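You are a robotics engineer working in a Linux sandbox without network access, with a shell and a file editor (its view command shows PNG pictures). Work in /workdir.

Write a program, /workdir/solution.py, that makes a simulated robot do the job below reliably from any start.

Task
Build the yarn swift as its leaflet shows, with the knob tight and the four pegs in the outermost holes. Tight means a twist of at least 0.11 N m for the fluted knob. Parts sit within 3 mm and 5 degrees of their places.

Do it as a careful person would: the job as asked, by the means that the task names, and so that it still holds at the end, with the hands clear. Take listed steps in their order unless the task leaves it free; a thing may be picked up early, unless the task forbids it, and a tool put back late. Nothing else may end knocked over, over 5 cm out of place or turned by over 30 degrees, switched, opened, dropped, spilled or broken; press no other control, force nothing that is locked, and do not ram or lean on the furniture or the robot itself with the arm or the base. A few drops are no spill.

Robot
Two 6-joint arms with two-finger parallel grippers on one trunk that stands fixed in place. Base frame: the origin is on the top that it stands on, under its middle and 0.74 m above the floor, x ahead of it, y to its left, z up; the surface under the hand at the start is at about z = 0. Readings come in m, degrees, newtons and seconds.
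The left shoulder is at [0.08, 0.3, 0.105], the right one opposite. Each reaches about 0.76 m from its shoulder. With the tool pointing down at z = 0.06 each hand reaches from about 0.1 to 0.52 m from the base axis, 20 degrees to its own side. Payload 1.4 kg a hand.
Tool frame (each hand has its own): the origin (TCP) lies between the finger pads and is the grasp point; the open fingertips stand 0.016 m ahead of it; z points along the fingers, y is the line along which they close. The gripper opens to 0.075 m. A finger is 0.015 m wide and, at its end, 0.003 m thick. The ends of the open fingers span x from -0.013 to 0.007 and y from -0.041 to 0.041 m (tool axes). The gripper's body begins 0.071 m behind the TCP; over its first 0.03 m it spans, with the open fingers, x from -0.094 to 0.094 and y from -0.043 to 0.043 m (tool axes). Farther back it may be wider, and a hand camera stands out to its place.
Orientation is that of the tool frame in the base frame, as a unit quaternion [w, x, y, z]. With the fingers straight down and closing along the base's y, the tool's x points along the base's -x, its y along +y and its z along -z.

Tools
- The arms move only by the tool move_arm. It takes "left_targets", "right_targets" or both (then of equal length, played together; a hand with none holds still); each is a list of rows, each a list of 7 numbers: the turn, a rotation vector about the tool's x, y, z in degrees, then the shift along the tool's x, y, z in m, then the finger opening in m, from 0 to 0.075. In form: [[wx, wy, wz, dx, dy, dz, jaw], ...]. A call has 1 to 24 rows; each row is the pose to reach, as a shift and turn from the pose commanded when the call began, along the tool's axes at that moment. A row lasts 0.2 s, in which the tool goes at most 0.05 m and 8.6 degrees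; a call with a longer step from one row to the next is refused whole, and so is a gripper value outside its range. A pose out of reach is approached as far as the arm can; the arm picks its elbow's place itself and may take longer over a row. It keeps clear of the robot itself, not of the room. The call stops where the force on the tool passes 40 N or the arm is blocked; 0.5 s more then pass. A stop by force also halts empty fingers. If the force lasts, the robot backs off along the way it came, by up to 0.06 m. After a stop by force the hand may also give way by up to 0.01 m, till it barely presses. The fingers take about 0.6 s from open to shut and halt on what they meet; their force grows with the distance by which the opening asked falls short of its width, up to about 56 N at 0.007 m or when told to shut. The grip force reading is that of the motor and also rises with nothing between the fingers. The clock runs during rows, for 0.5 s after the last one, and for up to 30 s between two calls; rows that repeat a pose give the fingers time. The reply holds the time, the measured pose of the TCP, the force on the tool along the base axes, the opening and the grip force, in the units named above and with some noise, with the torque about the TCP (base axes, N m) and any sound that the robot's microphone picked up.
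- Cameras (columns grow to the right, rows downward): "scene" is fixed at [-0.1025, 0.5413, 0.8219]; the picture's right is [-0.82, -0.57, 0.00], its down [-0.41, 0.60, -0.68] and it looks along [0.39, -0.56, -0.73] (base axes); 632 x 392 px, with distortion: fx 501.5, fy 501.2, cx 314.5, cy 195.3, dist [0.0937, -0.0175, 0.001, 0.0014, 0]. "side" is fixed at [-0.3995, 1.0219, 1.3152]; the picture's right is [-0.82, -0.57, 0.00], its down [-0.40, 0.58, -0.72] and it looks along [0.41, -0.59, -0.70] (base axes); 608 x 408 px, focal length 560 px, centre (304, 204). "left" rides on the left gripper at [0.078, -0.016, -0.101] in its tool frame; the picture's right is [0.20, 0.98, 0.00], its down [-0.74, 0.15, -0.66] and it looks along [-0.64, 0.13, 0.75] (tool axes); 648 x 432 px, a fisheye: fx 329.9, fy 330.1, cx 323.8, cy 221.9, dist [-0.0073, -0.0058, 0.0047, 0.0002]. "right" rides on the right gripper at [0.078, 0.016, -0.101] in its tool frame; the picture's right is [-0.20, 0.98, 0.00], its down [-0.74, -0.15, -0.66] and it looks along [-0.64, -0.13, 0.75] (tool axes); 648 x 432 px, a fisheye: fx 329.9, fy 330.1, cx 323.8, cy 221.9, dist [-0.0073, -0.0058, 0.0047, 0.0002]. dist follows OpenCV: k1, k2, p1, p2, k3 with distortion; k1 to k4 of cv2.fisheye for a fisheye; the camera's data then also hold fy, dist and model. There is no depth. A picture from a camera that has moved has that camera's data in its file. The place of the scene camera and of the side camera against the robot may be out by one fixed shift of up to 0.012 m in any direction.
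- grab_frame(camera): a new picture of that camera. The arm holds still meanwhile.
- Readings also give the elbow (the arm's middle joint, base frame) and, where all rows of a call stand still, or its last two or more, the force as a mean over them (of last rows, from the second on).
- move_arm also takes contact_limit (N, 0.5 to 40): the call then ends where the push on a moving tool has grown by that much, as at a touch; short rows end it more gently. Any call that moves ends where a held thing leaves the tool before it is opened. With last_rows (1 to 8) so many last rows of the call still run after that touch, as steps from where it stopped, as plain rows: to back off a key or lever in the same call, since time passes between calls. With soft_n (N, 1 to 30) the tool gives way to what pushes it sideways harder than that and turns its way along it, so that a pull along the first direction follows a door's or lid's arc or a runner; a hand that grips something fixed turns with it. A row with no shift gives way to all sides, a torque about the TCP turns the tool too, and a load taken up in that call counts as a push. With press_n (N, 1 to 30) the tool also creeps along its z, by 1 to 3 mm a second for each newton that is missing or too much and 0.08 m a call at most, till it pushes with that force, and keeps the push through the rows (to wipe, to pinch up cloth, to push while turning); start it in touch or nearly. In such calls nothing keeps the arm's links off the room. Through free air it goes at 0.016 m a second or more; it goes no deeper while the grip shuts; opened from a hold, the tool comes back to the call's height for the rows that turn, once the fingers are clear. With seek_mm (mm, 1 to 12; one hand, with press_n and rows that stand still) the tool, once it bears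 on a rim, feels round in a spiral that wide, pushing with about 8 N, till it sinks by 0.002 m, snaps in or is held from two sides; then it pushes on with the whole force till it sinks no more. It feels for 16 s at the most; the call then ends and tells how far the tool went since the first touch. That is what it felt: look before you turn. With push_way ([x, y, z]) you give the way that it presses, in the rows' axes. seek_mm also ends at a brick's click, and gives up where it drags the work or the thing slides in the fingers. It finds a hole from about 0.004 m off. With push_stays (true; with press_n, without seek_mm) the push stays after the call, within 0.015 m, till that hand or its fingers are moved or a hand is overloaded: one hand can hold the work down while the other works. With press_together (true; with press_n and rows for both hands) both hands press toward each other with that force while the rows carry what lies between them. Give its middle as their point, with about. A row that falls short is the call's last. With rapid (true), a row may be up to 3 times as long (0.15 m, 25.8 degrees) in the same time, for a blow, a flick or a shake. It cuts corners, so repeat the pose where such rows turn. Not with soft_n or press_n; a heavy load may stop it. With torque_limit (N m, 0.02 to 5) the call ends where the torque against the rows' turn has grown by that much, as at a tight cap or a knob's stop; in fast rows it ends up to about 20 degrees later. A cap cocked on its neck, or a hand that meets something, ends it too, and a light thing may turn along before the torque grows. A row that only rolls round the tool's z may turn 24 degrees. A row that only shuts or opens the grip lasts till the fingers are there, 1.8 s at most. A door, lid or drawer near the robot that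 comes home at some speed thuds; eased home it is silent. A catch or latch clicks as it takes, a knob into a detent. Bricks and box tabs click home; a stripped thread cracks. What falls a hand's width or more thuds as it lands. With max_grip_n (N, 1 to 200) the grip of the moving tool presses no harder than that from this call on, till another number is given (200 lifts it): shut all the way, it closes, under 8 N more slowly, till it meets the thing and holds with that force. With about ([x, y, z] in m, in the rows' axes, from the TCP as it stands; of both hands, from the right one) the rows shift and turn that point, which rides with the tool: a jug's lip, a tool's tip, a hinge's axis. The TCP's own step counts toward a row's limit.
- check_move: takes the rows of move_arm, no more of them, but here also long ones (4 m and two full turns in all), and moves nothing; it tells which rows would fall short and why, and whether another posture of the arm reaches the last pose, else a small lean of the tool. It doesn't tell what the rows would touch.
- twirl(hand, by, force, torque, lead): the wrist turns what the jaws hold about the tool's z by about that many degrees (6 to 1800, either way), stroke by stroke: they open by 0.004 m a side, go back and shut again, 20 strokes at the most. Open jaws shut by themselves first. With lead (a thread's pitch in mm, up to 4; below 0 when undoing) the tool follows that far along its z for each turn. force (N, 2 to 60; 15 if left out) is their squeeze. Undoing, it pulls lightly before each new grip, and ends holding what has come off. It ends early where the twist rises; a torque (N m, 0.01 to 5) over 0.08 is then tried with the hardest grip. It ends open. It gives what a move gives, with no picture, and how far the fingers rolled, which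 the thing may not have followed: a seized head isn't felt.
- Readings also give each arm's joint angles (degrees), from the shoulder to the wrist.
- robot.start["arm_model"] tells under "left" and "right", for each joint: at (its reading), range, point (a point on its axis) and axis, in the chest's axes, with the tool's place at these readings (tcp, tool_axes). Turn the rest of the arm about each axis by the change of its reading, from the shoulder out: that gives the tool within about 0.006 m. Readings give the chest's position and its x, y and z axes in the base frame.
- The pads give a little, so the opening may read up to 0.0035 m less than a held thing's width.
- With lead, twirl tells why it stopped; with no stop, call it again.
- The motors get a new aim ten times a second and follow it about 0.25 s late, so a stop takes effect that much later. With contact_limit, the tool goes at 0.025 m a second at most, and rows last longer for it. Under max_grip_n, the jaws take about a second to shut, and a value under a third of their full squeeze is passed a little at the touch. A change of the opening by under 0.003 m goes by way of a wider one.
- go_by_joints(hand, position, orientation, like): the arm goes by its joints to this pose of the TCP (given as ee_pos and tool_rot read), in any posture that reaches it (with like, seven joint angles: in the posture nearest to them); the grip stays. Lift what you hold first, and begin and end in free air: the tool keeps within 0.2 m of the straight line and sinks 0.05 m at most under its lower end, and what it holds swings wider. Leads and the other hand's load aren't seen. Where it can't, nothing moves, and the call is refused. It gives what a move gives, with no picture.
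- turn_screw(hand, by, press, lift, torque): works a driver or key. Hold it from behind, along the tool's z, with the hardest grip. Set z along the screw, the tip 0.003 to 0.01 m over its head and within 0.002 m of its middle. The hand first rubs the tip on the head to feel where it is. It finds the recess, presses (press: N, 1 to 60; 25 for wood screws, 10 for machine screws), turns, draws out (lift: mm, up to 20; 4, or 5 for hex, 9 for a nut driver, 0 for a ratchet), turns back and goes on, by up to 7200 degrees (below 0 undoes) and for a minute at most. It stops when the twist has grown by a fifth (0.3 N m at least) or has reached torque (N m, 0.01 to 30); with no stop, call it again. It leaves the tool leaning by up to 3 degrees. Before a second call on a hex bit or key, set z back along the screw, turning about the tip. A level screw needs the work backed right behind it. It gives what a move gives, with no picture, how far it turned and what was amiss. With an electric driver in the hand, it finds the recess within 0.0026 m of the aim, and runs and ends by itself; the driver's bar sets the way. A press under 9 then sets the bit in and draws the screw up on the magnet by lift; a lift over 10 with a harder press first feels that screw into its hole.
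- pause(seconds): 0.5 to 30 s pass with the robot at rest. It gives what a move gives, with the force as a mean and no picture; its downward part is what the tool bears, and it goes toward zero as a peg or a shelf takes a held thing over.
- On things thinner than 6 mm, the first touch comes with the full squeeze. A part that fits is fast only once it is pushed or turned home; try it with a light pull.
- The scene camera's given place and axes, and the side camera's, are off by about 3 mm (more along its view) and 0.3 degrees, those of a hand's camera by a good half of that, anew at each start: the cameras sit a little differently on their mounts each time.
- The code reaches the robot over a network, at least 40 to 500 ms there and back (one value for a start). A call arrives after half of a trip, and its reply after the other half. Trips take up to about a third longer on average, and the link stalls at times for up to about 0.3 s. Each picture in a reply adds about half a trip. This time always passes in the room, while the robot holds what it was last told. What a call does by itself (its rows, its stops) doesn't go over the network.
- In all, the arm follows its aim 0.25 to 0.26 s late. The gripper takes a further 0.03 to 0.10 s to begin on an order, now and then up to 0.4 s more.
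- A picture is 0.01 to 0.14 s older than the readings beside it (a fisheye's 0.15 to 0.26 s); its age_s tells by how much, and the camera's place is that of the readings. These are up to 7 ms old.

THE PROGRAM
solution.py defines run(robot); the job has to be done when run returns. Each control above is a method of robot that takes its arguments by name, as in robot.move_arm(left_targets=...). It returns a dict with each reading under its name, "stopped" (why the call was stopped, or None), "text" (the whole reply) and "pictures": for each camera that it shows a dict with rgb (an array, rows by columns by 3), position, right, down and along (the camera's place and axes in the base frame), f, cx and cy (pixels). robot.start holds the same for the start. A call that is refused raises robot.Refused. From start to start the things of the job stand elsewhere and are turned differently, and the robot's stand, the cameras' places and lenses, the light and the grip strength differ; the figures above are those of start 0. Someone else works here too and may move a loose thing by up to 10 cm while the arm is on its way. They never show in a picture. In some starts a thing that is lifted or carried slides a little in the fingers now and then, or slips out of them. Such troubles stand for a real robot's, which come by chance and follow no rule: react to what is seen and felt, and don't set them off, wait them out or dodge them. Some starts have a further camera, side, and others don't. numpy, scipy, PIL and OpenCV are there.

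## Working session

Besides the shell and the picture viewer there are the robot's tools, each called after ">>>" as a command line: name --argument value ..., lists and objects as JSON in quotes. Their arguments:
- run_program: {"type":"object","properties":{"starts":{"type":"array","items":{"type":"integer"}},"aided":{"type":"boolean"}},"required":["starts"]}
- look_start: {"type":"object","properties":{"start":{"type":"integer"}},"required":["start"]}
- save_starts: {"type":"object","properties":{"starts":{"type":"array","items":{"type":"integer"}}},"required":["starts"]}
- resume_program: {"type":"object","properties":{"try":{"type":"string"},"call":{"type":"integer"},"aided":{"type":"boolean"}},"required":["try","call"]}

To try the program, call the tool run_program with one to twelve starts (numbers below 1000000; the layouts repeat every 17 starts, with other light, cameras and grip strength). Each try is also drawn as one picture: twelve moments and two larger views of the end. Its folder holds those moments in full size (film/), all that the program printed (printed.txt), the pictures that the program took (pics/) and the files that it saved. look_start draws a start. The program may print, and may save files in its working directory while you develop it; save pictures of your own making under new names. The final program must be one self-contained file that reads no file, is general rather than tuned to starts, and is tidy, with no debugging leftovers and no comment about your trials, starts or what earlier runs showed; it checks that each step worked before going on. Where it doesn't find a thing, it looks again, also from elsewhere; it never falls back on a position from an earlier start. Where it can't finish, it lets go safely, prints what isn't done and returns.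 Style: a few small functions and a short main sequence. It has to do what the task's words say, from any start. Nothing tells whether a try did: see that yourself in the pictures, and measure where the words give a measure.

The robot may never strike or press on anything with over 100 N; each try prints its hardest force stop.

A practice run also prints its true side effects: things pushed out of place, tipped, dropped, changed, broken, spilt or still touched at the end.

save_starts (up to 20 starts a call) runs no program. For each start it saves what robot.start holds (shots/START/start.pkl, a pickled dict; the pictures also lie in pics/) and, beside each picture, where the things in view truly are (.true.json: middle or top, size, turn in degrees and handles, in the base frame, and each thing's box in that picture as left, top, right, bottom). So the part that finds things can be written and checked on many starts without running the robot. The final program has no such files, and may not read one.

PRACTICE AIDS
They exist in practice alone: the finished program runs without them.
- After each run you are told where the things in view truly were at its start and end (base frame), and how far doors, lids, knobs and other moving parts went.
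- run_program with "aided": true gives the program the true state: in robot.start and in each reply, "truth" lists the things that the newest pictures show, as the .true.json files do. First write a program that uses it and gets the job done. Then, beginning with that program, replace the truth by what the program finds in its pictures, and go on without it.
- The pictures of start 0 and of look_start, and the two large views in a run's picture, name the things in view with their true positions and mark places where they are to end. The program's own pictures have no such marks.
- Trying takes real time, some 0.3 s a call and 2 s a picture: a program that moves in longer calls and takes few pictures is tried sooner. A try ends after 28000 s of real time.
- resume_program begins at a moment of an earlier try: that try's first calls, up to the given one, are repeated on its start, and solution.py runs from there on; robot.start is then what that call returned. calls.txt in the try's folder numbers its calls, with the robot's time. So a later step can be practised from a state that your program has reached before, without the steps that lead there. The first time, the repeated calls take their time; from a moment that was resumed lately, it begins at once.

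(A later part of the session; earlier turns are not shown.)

```bash
cd /workdir/dev; cat src/50_plan.py
```

```text
# ---------------------------------------------------------------- free space and paths

FINGER_BALLS = np.array([[0, 1, 9, 6], [-3, 3, -2, 9], [-8, 6, -17, 13], [-8, 10, -38, 16],
                         [-30, 10, -36, 16], [-10, 12, -60, 18], [-42, 12, -58, 18]]) / 1000
HAND_BALLS = np.array([[x, y, -74, 24] for x in (-10, -44, -74) for y in (-22, 22)]
                      + [[-44, 0, -112, 40], [-44, 0, -160, 45], [35, 0, -112, 22]]) / 1000
LINK_BALLS = {1: np.array([[0, 0, z, 42] for z in (80, 140, 200, 264)]) / 1000,
              2: np.array([[x, 0, 60, 45] for x in (60, 120, 180, 245)]) / 1000,
              3: np.array([[40, 0, -20, 45], [66, 0, -74, 45]]) / 1000}
FIXTURES = [(shift(), drum(None, 0.06, 0, 0.045)), (shift(), drum(None, 0.03, 0, 1))] + [
    (shift(0.06, y), solid) for y in (0.3, -0.3)
    for solid in (Solid(None, 0.075, 0.22, 0, 0.06, 0.005), drum(None, 0.07, 0, 0.1), drum(None, 0.055, 0, 0.15))]
FEASIBLE, ROOMY, AMPLE = 0.003, 0.02, 0.025
METRES_PER_DEGREE = 0.002


def balls_of(part):
    """Balls that fill a part, as rows of centre and radius."""
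    if part.kind == "peg":
        return np.array([[0, 0, z, 0.008] for z in np.linspace(0.008, 0.115, 7)])
    _, width, height = part.solids[0].half
    if part.is_long:
        return np.array([[x, y, height, height] for x in np.linspace(-0.21, 0.21, 22) for y in (-0.007, 0.007)])
    return np.array([[x, y, 0.01, 0.01] for radius in np.arange(width - 0.01, 0, -0.03)
                     for x, y, _ in ring(radius, 4 + int(radius / 0.004))])


def moved(poses, balls):
    centres = apply(poses, balls[:, :3])
    return np.concatenate([centres, np.broadcast_to(balls[:, 3:], centres.shape[:-1] + (1,))], -1)


def robot_balls(arm, tools, jaw):
    """The balls of the hand and those of the other links, for these poses of the tool."""
    fingers = FINGER_BALLS + [0, jaw / 2, 0, 0]
    hand = np.vstack([fingers, fingers * [1, -1, 1, 1], HAND_BALLS, [*origin(arm.mount), 0.028]])
    links = link_poses(arm.readings_at(tools) + arm.errors())
    return moved(tools, hand), np.concatenate([moved(arm.base.pose @ links[k], balls)
                                               for k, balls in LINK_BALLS.items()], -2)


def gaps(these, those):
    """The least distance between two sets of balls."""
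    squares = ((these[..., :, None, :3] - those[..., None, :, :3]) ** 2).sum(-1)
    return (np.sqrt(squares) - these[..., :, None, 3] - those[..., None, :, 3]).min((-1, -2))


class Space:
    """What one arm has to keep clear of: all that rises above the floor, but for the skipped parts."""

    def __init__(self, world, arm, skip=(), floor=-1.0):
        self.arm, self.room, self.floor = arm, world.room, floor
        solids = FIXTURES + [(part.pose, solid) for part in world.known() for solid in part.solids
                             if not any(part.rides_on(other) for other in skip)]
        self.solids = []
        for pose, solid in solids:
            middle, half = apply(pose, [solid.middle])[0], abs(pose[:3, :3]) @ solid.half
            if middle[Z] + half[Z] > floor:
                self.solids.append((inv(pose), solid, middle - half, middle + half))
        other = next(other for other in world.arms if other is not arm)
        self.other = np.vstack(robot_balls(other, tool_at(other, other.park), 0.06))

    def clearance(self, balls):
        """The least distance of each set of balls from all obstacles, up to what is ample."""
        flat = balls.reshape(-1, 4)
        centres, radii = flat[:, :3], flat[:, 3]
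        nearest = self.room.distance(centres) if self.room else np.ones(len(flat))
        if self.floor < 0:
            nearest = np.minimum(nearest, centres[:, Z])
        reach, height = radii + AMPLE, centres[:, Z] - radii - AMPLE
        for seen, solid, low, high in self.solids:
            near = np.flatnonzero(height < high[Z])
            near = near[(abs(centres[near, :2] - (low + high)[:2] / 2) < (high - low)[:2] / 2 + reach[near, None]).all(1)]
            nearest[near] = np.minimum(nearest[near], solid.distance(apply(seen, centres[near])))
        low, high = self.other[:, :3].min(0) - 0.045, self.other[:, :3].max(0) + 0.045
        near = np.flatnonzero(((centres > low - reach[:, None]) & (centres < high + reach[:, None])).all(1))
        nearest[near] = np.minimum(nearest[near], gaps(flat[near, None] * [1, 1, 1, 0], self.other))
        return np.minimum((nearest - radii).reshape(balls.shape[:-1]).min(-1), AMPLE)

    def margin(self, tools, jaw, load=None):
        """How far these tool poses are from a joint's limit or from touching something.
        The load is given as balls."""
        joints = self.arm.readings_at(tools)
        spare = np.nan_to_num(np.minimum(joints - JOINT_LOW, JOINT_HIGH - joints).min(-1), nan=-60)
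        margin = (spare - 1) * METRES_PER_DEGREE
        reached = spare > -5
        hand, links = robot_balls(self.arm, tools[reached], jaw)
        own = gaps(hand[:, -1:], links[:, :3])
        if load is not None:
            load = np.broadcast_to(load, tools.shape[:-2] + load.shape[-2:])[reached]
            hand, own = np.concatenate([hand, load], 1), np.minimum(own, gaps(load, links[:, :4]))
        free = np.minimum(self.clearance(np.concatenate([hand, links[:, 2:]], 1)), own)
        margin[reached] = np.minimum(margin[reached], free)
        return margin


def posture_of(arm, tool):
    """Bearing, distance and height of the tool from the shoulder, and its heading, tilt and lean."""
    x, y, _ = origin(tool) - origin(arm.stand)
    heading, pitch, lean = Rotation.from_matrix((tool @ DOWN)[:3, :3]).as_euler("ZYX", degrees=True)
    bearing = angle_of(y, x)
    return np.array([bearing, np.hypot(x, y), origin(tool)[Z], wrap(heading - bearing), -pitch, lean])


def tool_at(arm, postures):
    bearing, distance, height, heading, tilt, lean = np.moveaxis(np.asarray(postures, float), -1, 0)
    return (shift(*origin(arm.stand)[:2]) @ turn(Z, bearing) @ shift(distance, 0, height)
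            @ turn(Z, heading) @ turn(Y, -tilt) @ turn(X, lean) @ DOWN)


POSTURE_METRES = np.array([0.006, 1, 1, 0.003, 0.003, 0.003])


def between(corners, count):
    """Postures along the straight pieces from corner to corner."""
    share = np.arange(1, count + 1)[:, None] / count
    pieces = corners[..., :-1, None, :] * (1 - share) + corners[..., 1:, None, :] * share
    return pieces.reshape(corners.shape[:-2] + (-1, 6))


class Passage:
    """The search for a free path between two poses: a tree grows from each end till the two meet."""

    def __init__(self, space, start, goal, jaw, load):
        self.space, self.jaw, self.load = space, jaw, load
        self.ends = np.array([posture_of(space.arm, start), posture_of(space.arm, goal)])
        self.at_ends, self.random = self.margin(self.ends), np.random.default_rng(0)

    def margin(self, postures):
        tools = tool_at(self.space.arm, postures)
        return self.space.margin(tools, self.jaw, None if self.load is None else moved(tools, self.load))

    def advance(self, starts, goals, wanted, longest=9.0):
        """How far each straight piece keeps the wanted margin, as a share. Near a cramped end less is wanted."""
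        lengths = norm((goals - starts) * POSTURE_METRES, axis=1)
        counts = np.int32(lengths / 0.012) + 1
        piece, step = np.nonzero(np.arange(counts.max()) < np.minimum(counts, longest / 0.012)[:, None])
        shares = (step + 1) / counts[piece]
        postures = starts[piece] + shares[:, None] * (goals - starts)[piece]
        from_ends = norm((postures[:, None] - self.ends) * POSTURE_METRES, axis=2)
        blocked = self.margin(postures) < np.minimum((self.at_ends - 0.002 + 0.1 * from_ends).min(1), wanted)
        reached = np.minimum(longest / 0.012 // 1 / counts, 1)
        np.minimum.at(reached, piece[blocked], (step / counts[piece])[blocked])
        return reached

    def grow(self, tree, aims, wanted, longest):
        """Extends a tree, a list of paths from its end, toward the aims. Gives the new paths."""
        tips = np.array([path[-1] for path in tree])
        nearest = norm((aims[:, None] - tips) * POSTURE_METRES, axis=2).argmin(1)
        shares = self.advance(tips[nearest], aims, wanted, longest)
        paths = [tree[k] + [aim + (1 - share) * (tips[k] - aim)] for k, aim, share in zip(nearest, aims, shares)]
        tree += [path for path, share in zip(paths, shares) if share > 0]
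        return paths, shares

    def search(self, wanted, rounds):
        trees = [[[end]] for end in self.ends]
        low = [self.ends[:, 0].min() - 40, 0.1, 0.05, -120, -10, -20]
        high = [self.ends[:, 0].max() + 40, 0.55, 0.34, 120, 45, 20]
        for k in range(rounds):
            own = self.ends[k % 2]
            aims = own + (self.random.uniform(low, high, (40, 6)) - own) * self.random.random((40, 6)) ** 0.5
            paths, _ = self.grow(trees[k % 2], aims, wanted, 0.15)
            others, shares = self.grow(trees[1 - k % 2], np.array([path[-1] for path in paths]), wanted, 0.6)
            found = [np.array(path + other[-2::-1]) for path, other, share in zip(paths, others, shares) if share == 1]
            if found:
                return min(found, key=length_of)[::1 - 2 * (k % 2)]

    def shorten(self, corners, wanted):
        for _ in range(5):
            path = np.vstack([corners[:1], between(corners, 4)])
            first, last = np.sort(self.random.integers(len(path), size=(2, 30)), 0)
            free = self.advance(path[first], path[last], wanted) == 1
            kept = np.arange(len(path)) % 4 == 0
            cuts = [np.vstack([path[:i][kept[:i]], path[[i, j]], path[j + 1:][kept[j + 1:]]])
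                    for i, j in zip(first[free], last[free])]
            corners = min([corners] + cuts, key=lambda cut: length_of(cut) + 0.01 * len(cut))
        return corners


def length_of(corners):
    return norm(np.diff(corners, axis=0) * POSTURE_METRES, axis=1).sum()


def plan_path(space, start, goal, jaw, load=None):
    """The corners of a free path and its margin, as roomy as one is found; None if there is none."""
    passage = Passage(space, start, goal, jaw, load)
    if passage.advance(passage.ends[:1], passage.ends[1:], ROOMY) == 1:
        return passage.ends[1:], ROOMY
    for wanted, rounds in ((ROOMY, 20), (0.013, 40), (0.007, 160)):
        corners = passage.search(wanted, rounds)
        if corners is not None:
            return passage.shorten(corners, wanted)[1:], wanted
    return None


# ---------------------------------------------------------------- grips and routes

class Handling:
    """How a kind of part is held: the grips on it, best first, and the turns that leave it the same."""

    def __init__(self, width, height, opening, lift, offsets=(0.0,), tilts=(10, 20, 0, 30), step=15):
        self.width, self.opening, self.lift = width, opening, lift
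        self.grips = np.array([shift(x, 0, height) @ turn(Y, -tilt) @ DOWN for x in offsets for tilt in tilts])
        self.dislike = 0.001 * np.add.outer(2 * np.arange(len(offsets)), np.arange(len(tilts))).ravel()
        self.turns = turn(Z, np.arange(0, 360, step))

    def fits(self, width):
        return -0.005 < width - self.width < 0.0025


BAR = Handling(BAR_WIDTH, 0.018, 0.06, 0.05, (0.032, -0.034, -0.048, 0.06), (10, 0, 20, -10, 30, -20), 180)
HANDLING = {"lower arm": BAR, "upper arm": BAR,
            "foot": Handling(0.01, 0.074, 0.04, 0.04),
            "spacer": Handling(0.0476, 0.018, 0.074, 0.05),
            "washer": Handling(0.0372, 0.0175, 0.064, 0.05),
            "knob": Handling(0.036, 0.02, 0.062, 0.05),
            "peg": Handling(0.0208, 0.115, 0.042, 0.035, tilts=(20, 15, 25, 10, 30))}
STACK = {"spacer": 0.026, "lower arm": 0.048, "upper arm": 0.048, "washer": 0.068, "knob": 0.085}


class Seat:
    """A place for a part: its pose in a parent, and how high above it the part begins to slide in."""

    def __init__(self, parent, offset, entry):
        self.parent, self.offset, self.entry = parent, offset, entry
        self.hover = max(entry + 0.016, 0.032)

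    @property
    def pose(self):
        return self.parent.pose @ self.offset

    def moved(self, step):
        return Seat(self.parent, self.offset @ step, self.entry)


def seat_of(part):
    return Seat(part.parent, part.offset, HANDLING[part.kind].lift - 0.016)


def table_seat(world, pose):
    return Seat(world.table, pose, 0.02)


def bolt_seat(world, part, heading=0.0):
    """The place of a part on the bolt. The upper arm lies across the lower one."""
    height = STACK[part.kind]
    if part is world.upper:
        return Seat(world.lower, turn(Z, 90), BOLT_TOP - height)
    return Seat(world.foot, shift(z=height) @ turn(Z, heading - heading_of(world.foot.pose)), BOLT_TOP - height)


def hole_seats(world, places):
    return [Seat(bar, shift(x, 0, 0.005), 0.015) for bar in (world.lower, world.upper) for x in places]


def rate(world, arm, part, seats, loaded, grips):
    """Margins for taking a part from seats or, if loaded, for putting it there; by seat, grip and turn."""
    handling, bulky = HANDLING[part.kind], part.kind != "peg"
    poses = np.array([seat.pose for seat in seats])[:, None, None] @ handling.turns
    skip = [part, world.foot] if bulky and seats[0].parent.rides_on(world.foot) else [part]
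    space, margin = Space(world, arm, skip, floor=origin(poses)[..., Z].min() + 0.003), ROOMY
    for rise in (seats[0].hover, 0):
        tools = shift(z=rise) @ poses @ grips[:, None]
        load = moved(shift(z=rise) @ poses, balls_of(part)) if loaded and bulky else None
        margin = np.minimum(margin, space.margin(tools, handling.opening, load))
    return margin - 0.001 * (np.nan_to_num(arm.readings_at(tools)[..., 5]) / 90) ** 2


def rate_both(world, part, seats, loaded):
    """The margins with the best turn, by arm, seat and grip."""
    grips = HANDLING[part.kind].grips
    return np.array([rate(world, arm, part, seats, loaded, grips).max(2) for arm in world.arms])


def swing_of(arm, tools):
    """The heading of the tool, counted on as the arm has to turn it."""
    x, y, _ = np.moveaxis(origin(tools) - origin(arm.stand), -1, 0)
    return angle_of(y, x) + wrap(angle_of(-tools[..., X, Y], tools[..., Y, Y]) - angle_of(y, x))


class Moves:
    """All ways to take a part to some seats, laid out by arm, seat, grip, turn in taking and turn in putting."""

    def __init__(self, world, part, seats):
        self.world, self.part, self.seats, self.handling = world, part, seats, HANDLING[part.kind]
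        self.arms = [arm for arm in world.arms if part.parent is arm.tool]
        if self.arms:
            self.grips, self.turns, self.least = inv(part.offset)[None], np.eye(4)[None], 0
            self.taking = np.full((1, 1, 1, 1, 1), ROOMY)
        else:
            self.arms, self.grips, self.turns, self.least = world.arms, self.handling.grips, self.handling.turns, FEASIBLE
            self.taking = self.rate([seat_of(part)], False)[..., None]
        self.putting = self.rate(seats, True)[:, :, :, None]
        starts = part.pose @ self.turns @ self.grips[:, None]
        self.ends = np.array([seat.pose for seat in seats])[:, None, None] @ self.handling.turns @ self.grips[:, None]
        self.swing = np.array([swing_of(arm, self.ends)[:, :, None] - swing_of(arm, starts)[..., None]
                               for arm in self.arms])
        self.margin = np.minimum(self.taking, self.putting)
        if self.handling is BAR:
            self.margin = np.minimum(self.margin, ROOMY * ramp(abs(self.swing), 220, 100))

    def rate(self, seats, loaded):
        return np.array([rate(self.world, arm, self.part, seats, loaded, self.grips) for arm in self.arms])

    def roominess(self):
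        """The best margin. A way with a stop in between is never roomy, least of all for a long part."""
        with_a_stop = min(self.taking.max(), self.putting.max(), 0.002 if self.handling is BAR else 0.006)
        return max(self.margin.max(), with_a_stop)

    def best(self, onward, failures):
        """The roomiest move that has a free path, as arm, grip, seat and turn there. After a failure
        some chance makes for another choice."""
        margin = np.minimum(self.margin, np.reshape(onward, (-1, 1, 1, 1)))
        score = margin + 0.1 * (self.taking + self.putting) - 5e-6 * abs(self.swing)
        score -= self.handling.dislike[:len(self.grips), None, None]
        chances = map(np.random.default_rng(failures).random, score.shape)
        score += 0.001 * min(failures, 3) * sum(np.meshgrid(*chances, indexing="ij", sparse=True))
        score[margin < self.least] = -1
        for _ in range(4):
            a, s, g, t, u = best = np.unravel_index(np.argmax(score), score.shape)
            grip, seat = self.turns[t] @ self.grips[g], self.seats[s]
            if score[best] > -1 and self.has_path(self.arms[a], grip, shift(z=seat.hover) @ self.ends[s, g, u]):
                return self.arms[a], grip, seat, self.handling.turns[u] @ inv(self.turns[t])
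            score[a][abs(self.swing[a] - self.swing[best]) < 45] = -1

    def has_path(self, arm, grip, goal):
        start = shift(z=self.handling.lift * (self.part.parent is not arm.tool)) @ self.part.pose @ grip
        load = moved(inv(grip), balls_of(self.part))
        return plan_path(Space(self.world, arm, [self.part]), start, goal, self.handling.width, load) is not None


def stopovers(world, part):
    """Free places where a part can be put down on the way, to be taken anew or by the other hand."""
    if part.kind == "peg":
        seats = hole_seats(world, BAR_HOLES[2:])
        seats += [Seat(world.block, shift(x, 0, 0.009), 0.015) for x in BLOCK_HOLES]
        return [seat for seat in seats
                if all(norm(origin(seat.pose) - origin(peg.pose)) > 0.02 for peg in world.pegs if peg is not part)]
    yaws = np.arange(0, 180, 15) if HANDLING[part.kind] is BAR else [0]
    poses = (shift(*np.mgrid[0.2:0.45:0.04, -0.4:0.41:0.04])[:, :, None] @ turn(Z, yaws)).reshape(-1, 4, 4)
    clear = Space(world, world.arms[0], [part], floor=0.003).clearance(moved(poses, balls_of(part)))
    poses = np.random.default_rng(0).permutation(poses[clear >= min(ROOMY, clear.max())])[:80]
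    return [table_seat(world, pose) for pose in poses]


def plan_move(world, part, goals, failures):
    """The next move of a part: to a goal, or else to a stopover."""
    move = goals and Moves(world, part, goals).best(ROOMY, failures)
    if not move and (stops := stopovers(world, part)):
        onward = ROOMY
        if goals:
            putting = rate_both(world, part, goals, True).max(1, keepdims=True)
            onward = np.minimum(rate_both(world, part, stops, False), putting).max((0, 2))
        move = Moves(world, part, stops).best(onward, failures)
    if not move:
        raise Trouble(f"no hand can bring the {part.kind} to its place")
    return move


def unease(margins):
    return (1 - np.minimum(margins, ROOMY) / ROOMY) ** 3


def site_unease(world, site):
    """How cramped the steps that follow are, if the foot stands so that the lower arm has this pose."""
    saved, margins = world.belief.save(), []
    if norm(origin(site) - origin(world.foot.pose)) > 0.01:
        margins.append(Moves(world, world.foot, [table_seat(world, site)]).roominess())
    world.foot.offset = site
    for part in (world.lower, world.upper, world.washer, world.knob):
        seat = bolt_seat(world, part, heading_of(site))
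        margins.append(Moves(world, part, [seat]).roominess())
        part.parent, part.offset = seat.parent, seat.offset
    putting = rate_both(world, world.pegs[0], hole_seats(world, BAR_HOLES[:2]), True)
    taking = np.hstack([rate_both(world, peg, [seat_of(peg)], False) for peg in world.pegs])
    direct = np.sort(np.minimum(taking[:, :, None], putting[:, None]).max((0, 3)), axis=0)[-2]
    margins += list(np.maximum(direct, np.minimum(putting.max((0, 2)), 2 * FEASIBLE)))
    world.belief.restore(saved)
    world.margins = margins
    return unease(np.array(margins)).sum()


def choose_site(world):
    """Where the foot should stand and how the lower arm should point, so that the cross fits in and all
    can be reached. The foot stays where it is if that leaves enough room."""
    steps, headings = np.mgrid[-10:11, -10:11].reshape(2, -1).T * 0.015, np.arange(0, 180, 5)
    sites = shift(*(origin(world.foot.pose)[:2] + steps).T)[:, None] @ turn(Z, headings)
    cross = np.vstack(moved(shift(z=0.048) @ turn(Z, [0, 90]), balls_of(world.lower)))[::3]
    balls = moved(sites[:, :18], np.vstack([cross, balls_of(world.foot)[:21]]))
    room = Space(world, world.arms[0], [world.foot], floor=0.003).clearance(balls)
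    for part in (world.washer, world.knob):
        room = np.minimum(room, norm(balls[..., :2] - origin(part.pose)[:2], axis=-1).min(-1) - 0.025)
    points = apply(sites[:, :18], [[0, 0, 0], [0.2, 0, 0], [-0.2, 0, 0], [0, 0.2, 0], [0, -0.2, 0]])
    reach = np.min([norm(points[..., :2] - origin(arm.stand)[:2], axis=-1) for arm in world.arms], 0)
    way = norm(steps, axis=1)
    cost = 0.15 * (way > 0) + 2 * way + 0.1 * (way > 0.046)
    guess = unease(room) + unease([0.45, 0.505, 0.505, 0.505, 0.505] - reach).sum(-1)
    guess, best = np.tile(guess + cost[:, None], 2), (np.inf, None)
    for _ in range(60):
        k, h = np.unravel_index(np.argmin(guess), guess.shape)
        if best[0] < guess[k, h] + 0.05:
            break
        best = min(best, (site_unease(world, sites[k, h]) + cost[k], sites[k, h]), key=itemgetter(0))
        guess[np.ix_(norm(steps - steps[k], axis=1) < 0.025, abs(wrap(2 * (headings - headings[h]))) < 15)] += 0.05
        guess[k, h] = np.inf
    world.debug = best[0], _
    return best[1]


def choose_park(world, arm):
    """A posture out of the way, as far to the arm's own side as there is room."""
    postures = np.array([[arm.side * bearing, 0.17, 0.2, 0, 30, 0] for bearing in range(-30, 61, 5)])
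    margins = Space(world, arm).margin(tool_at(arm, postures), 0.06)
    return postures[np.argmax(np.minimum(margins, ROOMY) + 1e-5 * np.arange(len(margins)))]
```

```bash
cd /workdir/dev; cat src/60_motion.py src/70_job.py
```

```text
# ---------------------------------------------------------------- moving an arm

SLIDES = sorted(((depth, pitch) for depth in (0, 0.003, 0.006, 0.01, -0.004) for pitch in range(-16, 17, 4)),
                key=lambda slide: np.hypot(1000 * slide[0], slide[1]))
BOB = shift(z=np.array([0.003, 0.003, 0, 0]))


class Hand:
    """Moves one arm. Goals are true poses of the tool; the commands make up for its errors and its lag."""

    def __init__(self, robot, world, arm):
        self.robot, self.world, self.arm, self.partner = robot, world, arm, None
        self.command, self.bias = arm.joints, np.zeros(6)
        self.jaw = self.width = 0.075
        self.view, self.traces, self.parked, self.knocks = None, [], False, 0

    @property
    def pose(self):
        return self.arm.tool.pose

    @property
    def load(self):
        return next((part for part in self.world.parts if part.parent is self.arm.tool), None)

    def send(self, joints, **options):
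        """One call with a row for each set of joint angles. Gives the reason if it ended early."""
        steps = inv(link_poses(self.command)[-1]) @ link_poses(joints)[-1]
        rows = [[*np.roll(to_twist(step), 3).tolist(), self.jaw] for step in steps]
        reply = self.robot.move_arm(**{self.arm.name + "_targets": rows}, **options)
        self.arm.note(self.arm.read_tool(reply))
        self.width, self.parked = reply[self.arm.name + "_gripper_width"], False
        stopped = reply["stopped"] or next((key for key in reply if "out of reach" in key), "")
        self.knocks += "force" in stopped or "blocked" in stopped
        self.command = self.arm.joints if stopped else joints[-1]
        return stopped

    def aims(self, tools):
        joints = self.arm.readings_at(tools) + self.bias
        if np.isnan(joints).any():
            raise Trouble(f"a pose is out of the {self.arm.name} arm's reach")
        return np.clip(joints, JOINT_LOW - 1, JOINT_HIGH + 1)

    def follow(self, tools, pace=1.0, **options):
        """Goes through poses that lie close together. Gives the reason if it ended early."""
        joints = np.vstack([self.command, self.aims(tools)])
        poses = link_poses(joints)[-1]
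        steps = np.array([to_twist(step) for step in inv(poses[:-1]) @ poses[1:]])
        effort = np.maximum(norm(steps[:, :3], axis=1) / 0.035, norm(steps[:, 3:], axis=1) / 7) / pace
        gone = np.r_[0, np.cumsum(effort + 1e-9)]
        stops = np.r_[np.linspace(0, gone[-1], int(gone[-1]) + 2)[1:], gone[-1], gone[-1]]
        rows = np.stack([np.interp(stops, gone, angles) for angles in joints.T], 1)
        for call in np.array_split(rows, (len(rows) + 23) // 24):
            if stopped := self.send(call, **options):
                return stopped

    def pass_by(self, postures, pace=1.0):
        corners = np.vstack([posture_of(self.arm, self.pose), postures])
        if stopped := self.follow(tool_at(self.arm, between(corners, 20)), pace):
            raise Trouble(f"the {self.arm.name} arm was stopped ({stopped})")

    def glide(self, goal, pace=0.4):
        self.pass_by(posture_of(self.arm, goal), pace)

    def settle(self, goal, tolerance, tip=(0, 0, 0)):
        """Goes straight to a pose and works off the lag till the tip, a point that rides with the tool, is there.
        Small bobs free the joints of their friction."""
        self.glide(goal)
        for k in range(6):
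            if norm((apply(self.pose, [tip]) - apply(goal, [tip])) * [1, 1, 0.5]) < tolerance:
                break
            lag = np.clip(self.arm.readings_at(goal) - self.arm.joints, -1.5, 1.5) * (k > 0)
            self.bias = np.clip(self.bias + lag - 0.6 * np.clip(lag, -0.3, 0.3), -3, 3)
            if stopped := self.send(self.aims(BOB @ goal)):
                raise Trouble(f"the {self.arm.name} arm was stopped ({stopped})")

    def rise(self, height):
        """Goes straight up by this much, or as far as the arm reaches."""
        tools = shift(z=np.linspace(0, height, 20)) @ self.pose
        joints = self.arm.readings_at(tools)
        reached = np.cumprod(((joints > JOINT_LOW - 1) & (joints < JOINT_HIGH + 1)).all(1)) > 0
        if reached.any():
            self.follow(tools[reached], 0.4)

    def pass_to(self, goal, jaw=None):
        """Goes to a pose by a free path."""
        part, load = self.load, None
        if part is None:
            self.jaw, self.bias = self.jaw if jaw is None else jaw, np.zeros(6)
        else:
            load = moved(part.offset, balls_of(part))
        space = Space(self.world, self.arm, [part] if part else [])
        path = plan_path(space, self.pose, goal, self.width if part else self.jaw, load)
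        if path is None:
            raise Trouble(f"the {self.arm.name} arm finds no free path")
        corners, margin = path
        self.pass_by(corners, (0.6 if part else 1) * margin / ROOMY)

    def park(self):
        if not self.parked:
            self.arm.park = choose_park(self.world, self.arm)
            self.pass_to(tool_at(self.arm, self.arm.park))
            self.parked = True

    def travel(self, goal, jaw=None):
        """Goes to a pose, after the other hand has made way."""
        self.partner.park()
        self.pass_to(goal, jaw)

    def set_jaw(self, jaw):
        self.jaw = jaw
        self.send(np.tile(self.command, (3, 1)))

    def snap(self):
        picture = self.robot.grab_frame(camera=self.arm.name)["pictures"][self.arm.name]
        self.view = View(self.arm, picture, self.width, self.view and self.view.table)
        return self.view

    def look(self):
        """Takes in a new picture. The part in the hand may have slid; a peg is light and does so only on the way."""
        world, before, view = self.world, self.view, self.snap()
        if part := self.load:
            part.jostle(spread(0.05, 0.03, 0.05, 0.05, 0.15, 0.05))
            if part.kind != "peg" or norm(origin(view.read_tool - before.read_tool)) > 0.02:
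                slides = [shift(*-depth * self.pose[Z, :3]) @ turn(Y, pitch) for depth, pitch in SLIDES]
                world.second_guess(part, view, slides, spread(1.5, 0.3, 1.5, 0.7, 2, 0.7),
                                   0.3 if part.kind == "peg" else 0.15)
        self.traces = digest(world.belief, view, world.known(), world.known())

    def saw(self, part, least=0.45):
        """Whether the last picture showed the part where it is thought to be, as far as it was in view."""
        return part not in doubtful(self.traces, least)


# ---------------------------------------------------------------- looking for the parts

HOME = np.array([0, 0.17, 0.21, 0, 20, 0])
SURVEY = np.array([[-5, 0.17, 0.21, -15, 20, 0], [-30, 0.17, 0.168, 15, 3, 0], [-55, 0.17, 0.21, 15, 20, 0],
                   [-80, 0.17, 0.168, -15, 3, 0], [0, 0.17, 0.168, 15, 3, 0], [0, 0.17, 0.21, 45, 20, 0]])


def mirrored(arm, postures):
    return postures * [arm.side, 1, 1, arm.side, 1, arm.side]


def survey(world, hands):
    """Draws both hands up and in, looks over the table with each, and finds the parts and the walls."""
    for hand in hands:
        bearing, distance = posture_of(hand.arm, hand.pose)[:2]
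        hand.jaw = 0.0
        hand.pass_by([[bearing, distance - 0.04, 0.19, 0, 20, 0], HOME + [bearing, 0, 0, 0, 0, 0], HOME])
    views = []
    for hand in hands:
        for posture in mirrored(hand.arm, SURVEY):
            hand.pass_by(posture)
            views.append(hand.snap())
        hand.pass_by(HOME)
    missing = [part for part in world.parts[:7] if not world.find(part, views)]
    for part in missing:
        world.map_room(views)
        search(hands[0], part, views, origin(world.foot.pose))
    world.tell_arms_apart(views)
    world.map_room(views)


def search(hand, part, views, place):
    """Takes further pictures, first of this place and then all around, till the part is found."""
    world, both = hand.world, [hand, hand.partner]
    both.sort(key=lambda each: norm(origin(each.arm.stand) - place))
    for hand in [each for each in both if each.load] or both:
        bearing, distance = posture_of(hand.arm, shift(*place))[:2]
        near = [[bearing + aside, np.clip(distance - 0.1, 0.17, 0.36), 0.17, 0, 12, 0] for aside in (0, 25, -25)]
        around = [[bearing, 0.25, 0.2, 0, 20, 0] for bearing in (0, -35, 35, -70, 70)]
        for tool in tool_at(hand.arm, near + around):
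            if Space(world, hand.arm, [hand.load] if hand.load else []).margin(tool[None], hand.width)[0] > 0.01:
                hand.travel(tool)
                hand.look()
                views.append(hand.view)
                if world.find(part, views):
                    return
    raise Trouble(f"the {part.kind} is not to be found")


def expect_play(world, base, tilt):
    """Allows for what a thing on the table may have moved since the last look. The arms on the bolt may
    have spun, and lie level unless they are pressed."""
    base.loosen(spread(2, 2, 0, 0, 0, 1))
    for bar, height, spin in ((world.lower, STACK["lower arm"], 2), (world.upper, 0, 1)):
        if base is world.foot and bar.rides_on(base):
            level = shift(z=height) @ turn(Z, heading_of(bar.offset))
            bar.reset(bar.parent, level, spread(0.2, 0.2, 0.1, tilt, tilt, spin))


def catch_up(hand, base):
    """If the last picture does not show a thing on the table as it was, finds out where it is now."""
    world, riders = hand.world, [trace for trace in hand.traces if trace.part.rides_on(base)]
    lost = share(riders) < 0.75 and not hand.saw(base, 0.75 if "arm" in base.kind else 0.45)
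    lost = lost and not world.find(base, [hand.view])
    cross = base is world.foot and world.lower.rides_on(base)
    if lost:
        search(hand, base, [hand.view], origin(base.pose))
    if cross and not (hand.saw(world.lower) and hand.saw(world.upper)):
        spins = turn(Z, sorted(range(-180, 180, 6), key=abs))
        world.second_guess(world.lower, hand.view, spins, spread(0.3, 0.3, 0.1, 0.5, 0.5, 3))
    if lost:
        raise Trouble(f"the {base.kind} had to be looked for")


def watch(hand, part, tilt=0.1):
    """Looks at a part that should lie still, and at the part in the hand. Gives up the step if one is astray."""
    world = hand.world
    if part is world.table:
        hand.look()
    else:
        base, before = world.base_of(part), part.pose
        expect_play(world, base, tilt)
        hand.look()
        catch_up(hand, base)
        change = to_twist(inv(before) @ part.pose)
        if norm(change[:3]) > 0.02 or abs(change[5]) > 6 and part.kind.endswith("arm"):
            raise Trouble(f"the {part.kind} is not where it was")
    if (load := hand.load) and not (HANDLING[load.kind].fits(hand.width) and hand.saw(load)):
        raise Trouble(f"the {load.kind} does not lie well in the hand")


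# ---------------------------------------------------------------- taking and putting

RUB = shift(*ring(0.003, 5)[[0, 2, 4, 1, 3, 0]].T) @ turn(Z, [2, -2, 2, -2, 2, 0])


def pick(hand, part, grip):
    world, handling, tool = hand.world, HANDLING[part.kind], hand.arm.tool
    hand.travel(shift(z=handling.lift) @ part.pose @ grip, handling.opening)
    for height, tolerance in ((0.025, 0.003), (0, 0.001)):
        watch(hand, part)
        hand.settle(shift(z=height) @ part.pose @ grip, tolerance)
    hand.set_jaw(0.0)
    if not handling.fits(hand.width):
        raise Trouble(f"the grip on the {part.kind} is {1000 * hand.width:.0f} mm wide")
    raised = shift(z=handling.lift) @ part.pose @ grip
    part.attach(tool)
    part.jostle(spread(0.7, 2, 0.5, 1, 1, 2))
    part.loosen(spread(rz=15 * (part is world.knob)))
    world.belief.observe(tool, part, grip, spread(0, 0.3, 0, 0.5 * (part.kind != "peg"), 0, 0.5 * (handling is BAR)))
    hand.settle(raised, 0.004)
    watch(hand, world.table)


def tool_above(part, seat, height):
    """The pose of the tool that holds a part this high above a seat."""
    return shift(z=height) @ seat.pose @ inv(part.offset)


def offset_from(seat, part):
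    return origin(inv(seat.pose) @ part.pose)


def align(hand, part, seat, tolerance):
    """Looks and corrects, till the part is just above the entry of its seat."""
    for k in range(5):
        watch(hand, seat.parent)
        miss = norm(offset_from(seat, part)[:2])
        above = 0.006 if miss < 0.01 else 0.012
        hand.settle(tool_above(part, seat, seat.entry + above), tolerance, origin(part.offset))
        if k and miss < 0.001 + 2 * tolerance:
            return
    raise Trouble(f"the {part.kind} does not come in line with its place")


def slide_down(hand, part, seat):
    """Lowers a part stroke by stroke. Where it catches, the hand rubs it about."""
    height, catches = offset_from(seat, part)[Z], 0
    while catches < 5:
        before, aim = height, height - 0.014 if height > 0.017 else -0.003
        hand.glide(tool_above(part, seat, aim), 0.25)
        watch(hand, seat.parent, tilt=0.5)
        height = offset_from(seat, part)[Z]
        if aim < 0 and height < 0.0035:
            return
        if height > before - 0.004:
            hand.follow(tool_above(part, seat.moved(RUB), aim), 0.15)
            height, catches = offset_from(seat, part)[Z], catches + 1
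    raise Trouble(f"the {part.kind} does not go down")


def plug_in(hand, peg, seat):
    """Sets a peg in its hole. If it stands on the rim instead, the touch shows how far off the aim was."""
    aim = seat
    for _ in range(3):
        align(hand, peg, aim, 0.0005)
        hand.glide(tool_above(peg, aim, 0.006), 0.25)
        watch(hand, seat.parent, tilt=2)
        if offset_from(seat, peg)[Z] < 0.011:
            hand.glide(shift(z=-0.008) @ hand.pose, 0.25)
            watch(hand, seat.parent, tilt=2)
            if offset_from(seat, peg)[Z] < 0.0055:
                return
        hand.world.belief.observe(peg, seat.parent, seat.offset @ shift(z=seat.entry), spread(z=0.5))
        aim = aim.moved(shift(*np.clip(-0.6 * offset_from(seat, peg)[:2], -0.002, 0.002)))
        hand.rise(0.025)
    raise Trouble("the peg does not find its hole")


def put(hand, part, seat):
    hand.travel(tool_above(part, seat, seat.hover))
    if part.kind == "peg":
        plug_in(hand, part, seat)
    else:
        align(hand, part, seat, 0.003 if seat.parent is hand.world.table else 0.001)
        slide_down(hand, part, seat)
    hand.glide(hand.pose)
    hand.set_jaw(HANDLING[part.kind].opening)
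    part.attach(seat.parent)
    hand.bias = np.zeros(6)
    hand.rise(seat.hover)
    check_seat(hand, part, seat)


def check_seat(hand, part, seat):
    """Sees that a part which was let go sits in its place."""
    world, on_table = hand.world, seat.parent is hand.world.table
    if not on_table:
        expect_play(world, world.base_of(part), 0.1)
    part.reset(seat.parent, seat.offset, world.LYING if on_table else spread(0.5, 0.5, 3, 1.5, 1.5, 3))
    hand.look()
    miss = to_twist(inv(seat.offset) @ part.offset)
    if not hand.saw(part, 0.3) or miss[Z] > 0.003 or norm(miss[3:5]) > 6:
        raise Trouble(f"the {part.kind} does not sit in its place")
    if not on_table:
        world.belief.observe(part, seat.parent, seat.offset, spread(0.3, 0.3, 0.3, 1, 1))


def recover(hand, part, top):
    """After a failed step the hand rises to this height; if it has lost the part, it looks for it."""
    held = hand.load is part and HANDLING[part.kind].fits(hand.width)
    dropped = hand.load is part and not held
    if dropped:
        part.reset(None, part.pose, spread())
    if not held:
        hand.set_jaw(HANDLING[part.kind].opening)
    if top > origin(hand.pose)[Z]:
        hand.rise(top - origin(hand.pose)[Z])
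    expect_play(hand.world, hand.world.foot, 0.1)
    if dropped:
        search(hand, part, [], origin(part.pose))


def bring(world, hands, part, goals):
    """Takes a part to one of these seats, by way of a stopover if need be; with no seats, puts it down."""
    failures = in_this_grip = 0
    for _ in range(20):
        arm, grip, seat, spin = plan_move(world, part, goals if in_this_grip < 4 else [], failures)
        hand = hands[world.arms.index(arm)]
        taking = hand.load is not part
        start = seat_of(part) if taking else seat.moved(spin)
        top = origin(start.pose @ grip)[Z] + start.hover + 0.01
        try:
            if taking:
                pick(hand, part, grip)
            else:
                put(hand, part, start)
                if seat in goals or not goals:
                    return
        except Trouble as trouble:
            print(f"Trying again, because {trouble}.")
            failures, in_this_grip = failures + 1, in_this_grip + 1
            recover(hand, part, top)
        in_this_grip *= hand.load is part
        if failures > 10 or hand.knocks > 2:
            break
    raise Trouble(f"the {part.kind} could not be put in its place")


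# ---------------------------------------------------------------- the steps of the leaflet

def lay_lower_arm(world, hands):
    site = choose_site(world)
    if norm(origin(site) - origin(world.foot.pose)) > 0.01:
        bring(world, hands, world.foot, [table_seat(world, site)])
    bring(world, hands, world.lower, [bolt_seat(world, world.lower, heading_of(site))])


def stack(world, hands, part):
    bring(world, hands, part, [bolt_seat(world, part)])


PITCH, KNOB_SEATED, KNOB_OPENING = 0.00125, 0.0775, 0.058
WRIST_GIVE, FIRM_TWIST = 5.7, 0.4  # degrees for each N m, and N m


def plan_stroke(world):
    """The arm, the grip and the headings of the longest roomy stroke that turns the knob clockwise."""
    headings, best = np.arange(360, -360, -5), (0,)
    for arm in world.arms:
        space = Space(world, arm, [world.foot], floor=0.07)
        for tilt in (5, 10, 0, 15, 20, 25):
            grip = shift(z=0.1) @ turn(Y, -tilt) @ DOWN
            tools = shift(*origin(world.foot.pose)) @ turn(Z, headings) @ grip
            margins = np.minimum(space.margin(tools, 0.06), space.margin(shift(z=0.03) @ tools, 0.06))
            for degrees in (180, 120, 60):
                windows = np.lib.stride_tricks.sliding_window_view(margins, degrees // 5 + 1).min(1)
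                score = min(windows.max(), 0.012) * (1 + degrees / 180)
                if score > best[0]:
                    best = score, arm, grip, headings[np.argmax(windows):][:degrees // 5 + 1]
    if best[0] < FEASIBLE:
        raise Trouble("no hand can turn the knob")
    return best[1:]


def turn_knob(hand, grip, headings):
    """One stroke and back. Gives the twist at its end, as told by the lag of the soft wrist."""
    knob = hand.world.knob

    def tools(headings):
        return shift(*origin(knob.pose)[:2]) @ turn(Z, headings) @ grip

    def heading():
        return headings[0] + 20 - (headings[0] + 20 - heading_of(hand.pose @ inv(grip))) % 360

    watch(hand, knob)
    hand.settle(tools(headings[0]), 0.0015)
    hand.set_jaw(0.0)
    if not HANDLING["knob"].fits(hand.width):
        raise Trouble("the knob is not in the hand")
    begin = heading()
    if hand.follow(tools(headings), 0.8, torque_limit=0.2):
        hand.follow(tools([heading() - 5]), 0.3)
    twist, turned = (hand.command - hand.bias - hand.arm.joints)[5] / WRIST_GIVE, heading() - begin
    knob.offset = knob.offset @ turn(Z, turned) @ shift(z=PITCH * turned / 360)
    knob.loosen(spread(0.1, 0.1, 0.5, 0, 0, 10))
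    hand.set_jaw(KNOB_OPENING)
    if twist < FIRM_TWIST:
        hand.follow(tools(np.r_[heading(), headings[headings > heading()][::-1]]))
    return twist


def tighten_knob(world, hands):
    """Turns the knob down stroke by stroke, till it sits on the washer and takes a firm twist."""
    for _ in range(5):
        arm, grip, headings = plan_stroke(world)
        hand = hands[world.arms.index(arm)]
        try:
            hand.travel(shift(*origin(world.knob.pose)[:2], 0.03) @ turn(Z, headings[0]) @ grip, KNOB_OPENING)
            for _ in range(3000 // (headings[0] - headings[-1])):
                if turn_knob(hand, grip, headings) >= FIRM_TWIST:
                    hand.rise(0.03)
                    watch(hand, world.knob)
                    if origin(world.knob.offset)[Z] > KNOB_SEATED + 0.003:
                        raise Trouble("the knob sticks before it is down")
                    return
        except Trouble as trouble:
            print(f"Trying again, because {trouble}.")
            recover(hand, world.knob, 0.13)
    raise Trouble("the knob does not get tight")


def set_pegs(world, hands):
    """Fills the outermost holes, sharing out the pegs so that the moves are roomy."""
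    holes, pegs = hole_seats(world, BAR_HOLES[:2]), list(world.pegs)
    while pegs:
        taking = np.hstack([rate_both(world, peg, [seat_of(peg)], False) for peg in pegs])
        putting = rate_both(world, pegs[0], holes, True)
        direct = np.minimum(taking[:, :, None], putting[:, None]).max((0, 3))
        rows, columns = linear_sum_assignment(unease(np.maximum(direct, 0)))
        k = np.argmax(direct[rows, columns])
        bring(world, hands, pegs.pop(rows[k]), [holes.pop(columns[k])])


def let_go(world, hands):
    """Puts down what a hand still holds and takes both hands away."""
    for hand in sorted(hands, key=lambda hand: hand.load is None):
        try:
            if hand.load:
                bring(world, hands, hand.load, [])
            hand.park()
        except (Trouble, hand.robot.Refused) as trouble:
            print(f"The {hand.arm.name} hand is not clear, because {trouble}.")


def run(robot):
    world = World(robot.start)
    hands = left, right = [Hand(robot, world, arm) for arm in world.arms]
    left.partner, right.partner = right, left
    steps = {"finding the parts": lambda: survey(world, hands),
             "the spacer": lambda: stack(world, hands, world.spacer),
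             "the lower arm": lambda: lay_lower_arm(world, hands),
             "the upper arm": lambda: stack(world, hands, world.upper),
             "the washer": lambda: stack(world, hands, world.washer),
             "the knob": lambda: stack(world, hands, world.knob),
             "tightening the knob": lambda: tighten_knob(world, hands),
             "the pegs": lambda: set_pegs(world, hands)}
    try:
        for name in list(steps):
            steps[name]()
            del steps[name]
        print("The yarn swift is built.")
    except (Trouble, robot.Refused) as trouble:
        print(f"Stopped, because {trouble}. Not done: {', '.join(steps)}.")
    let_go(world, hands)
```

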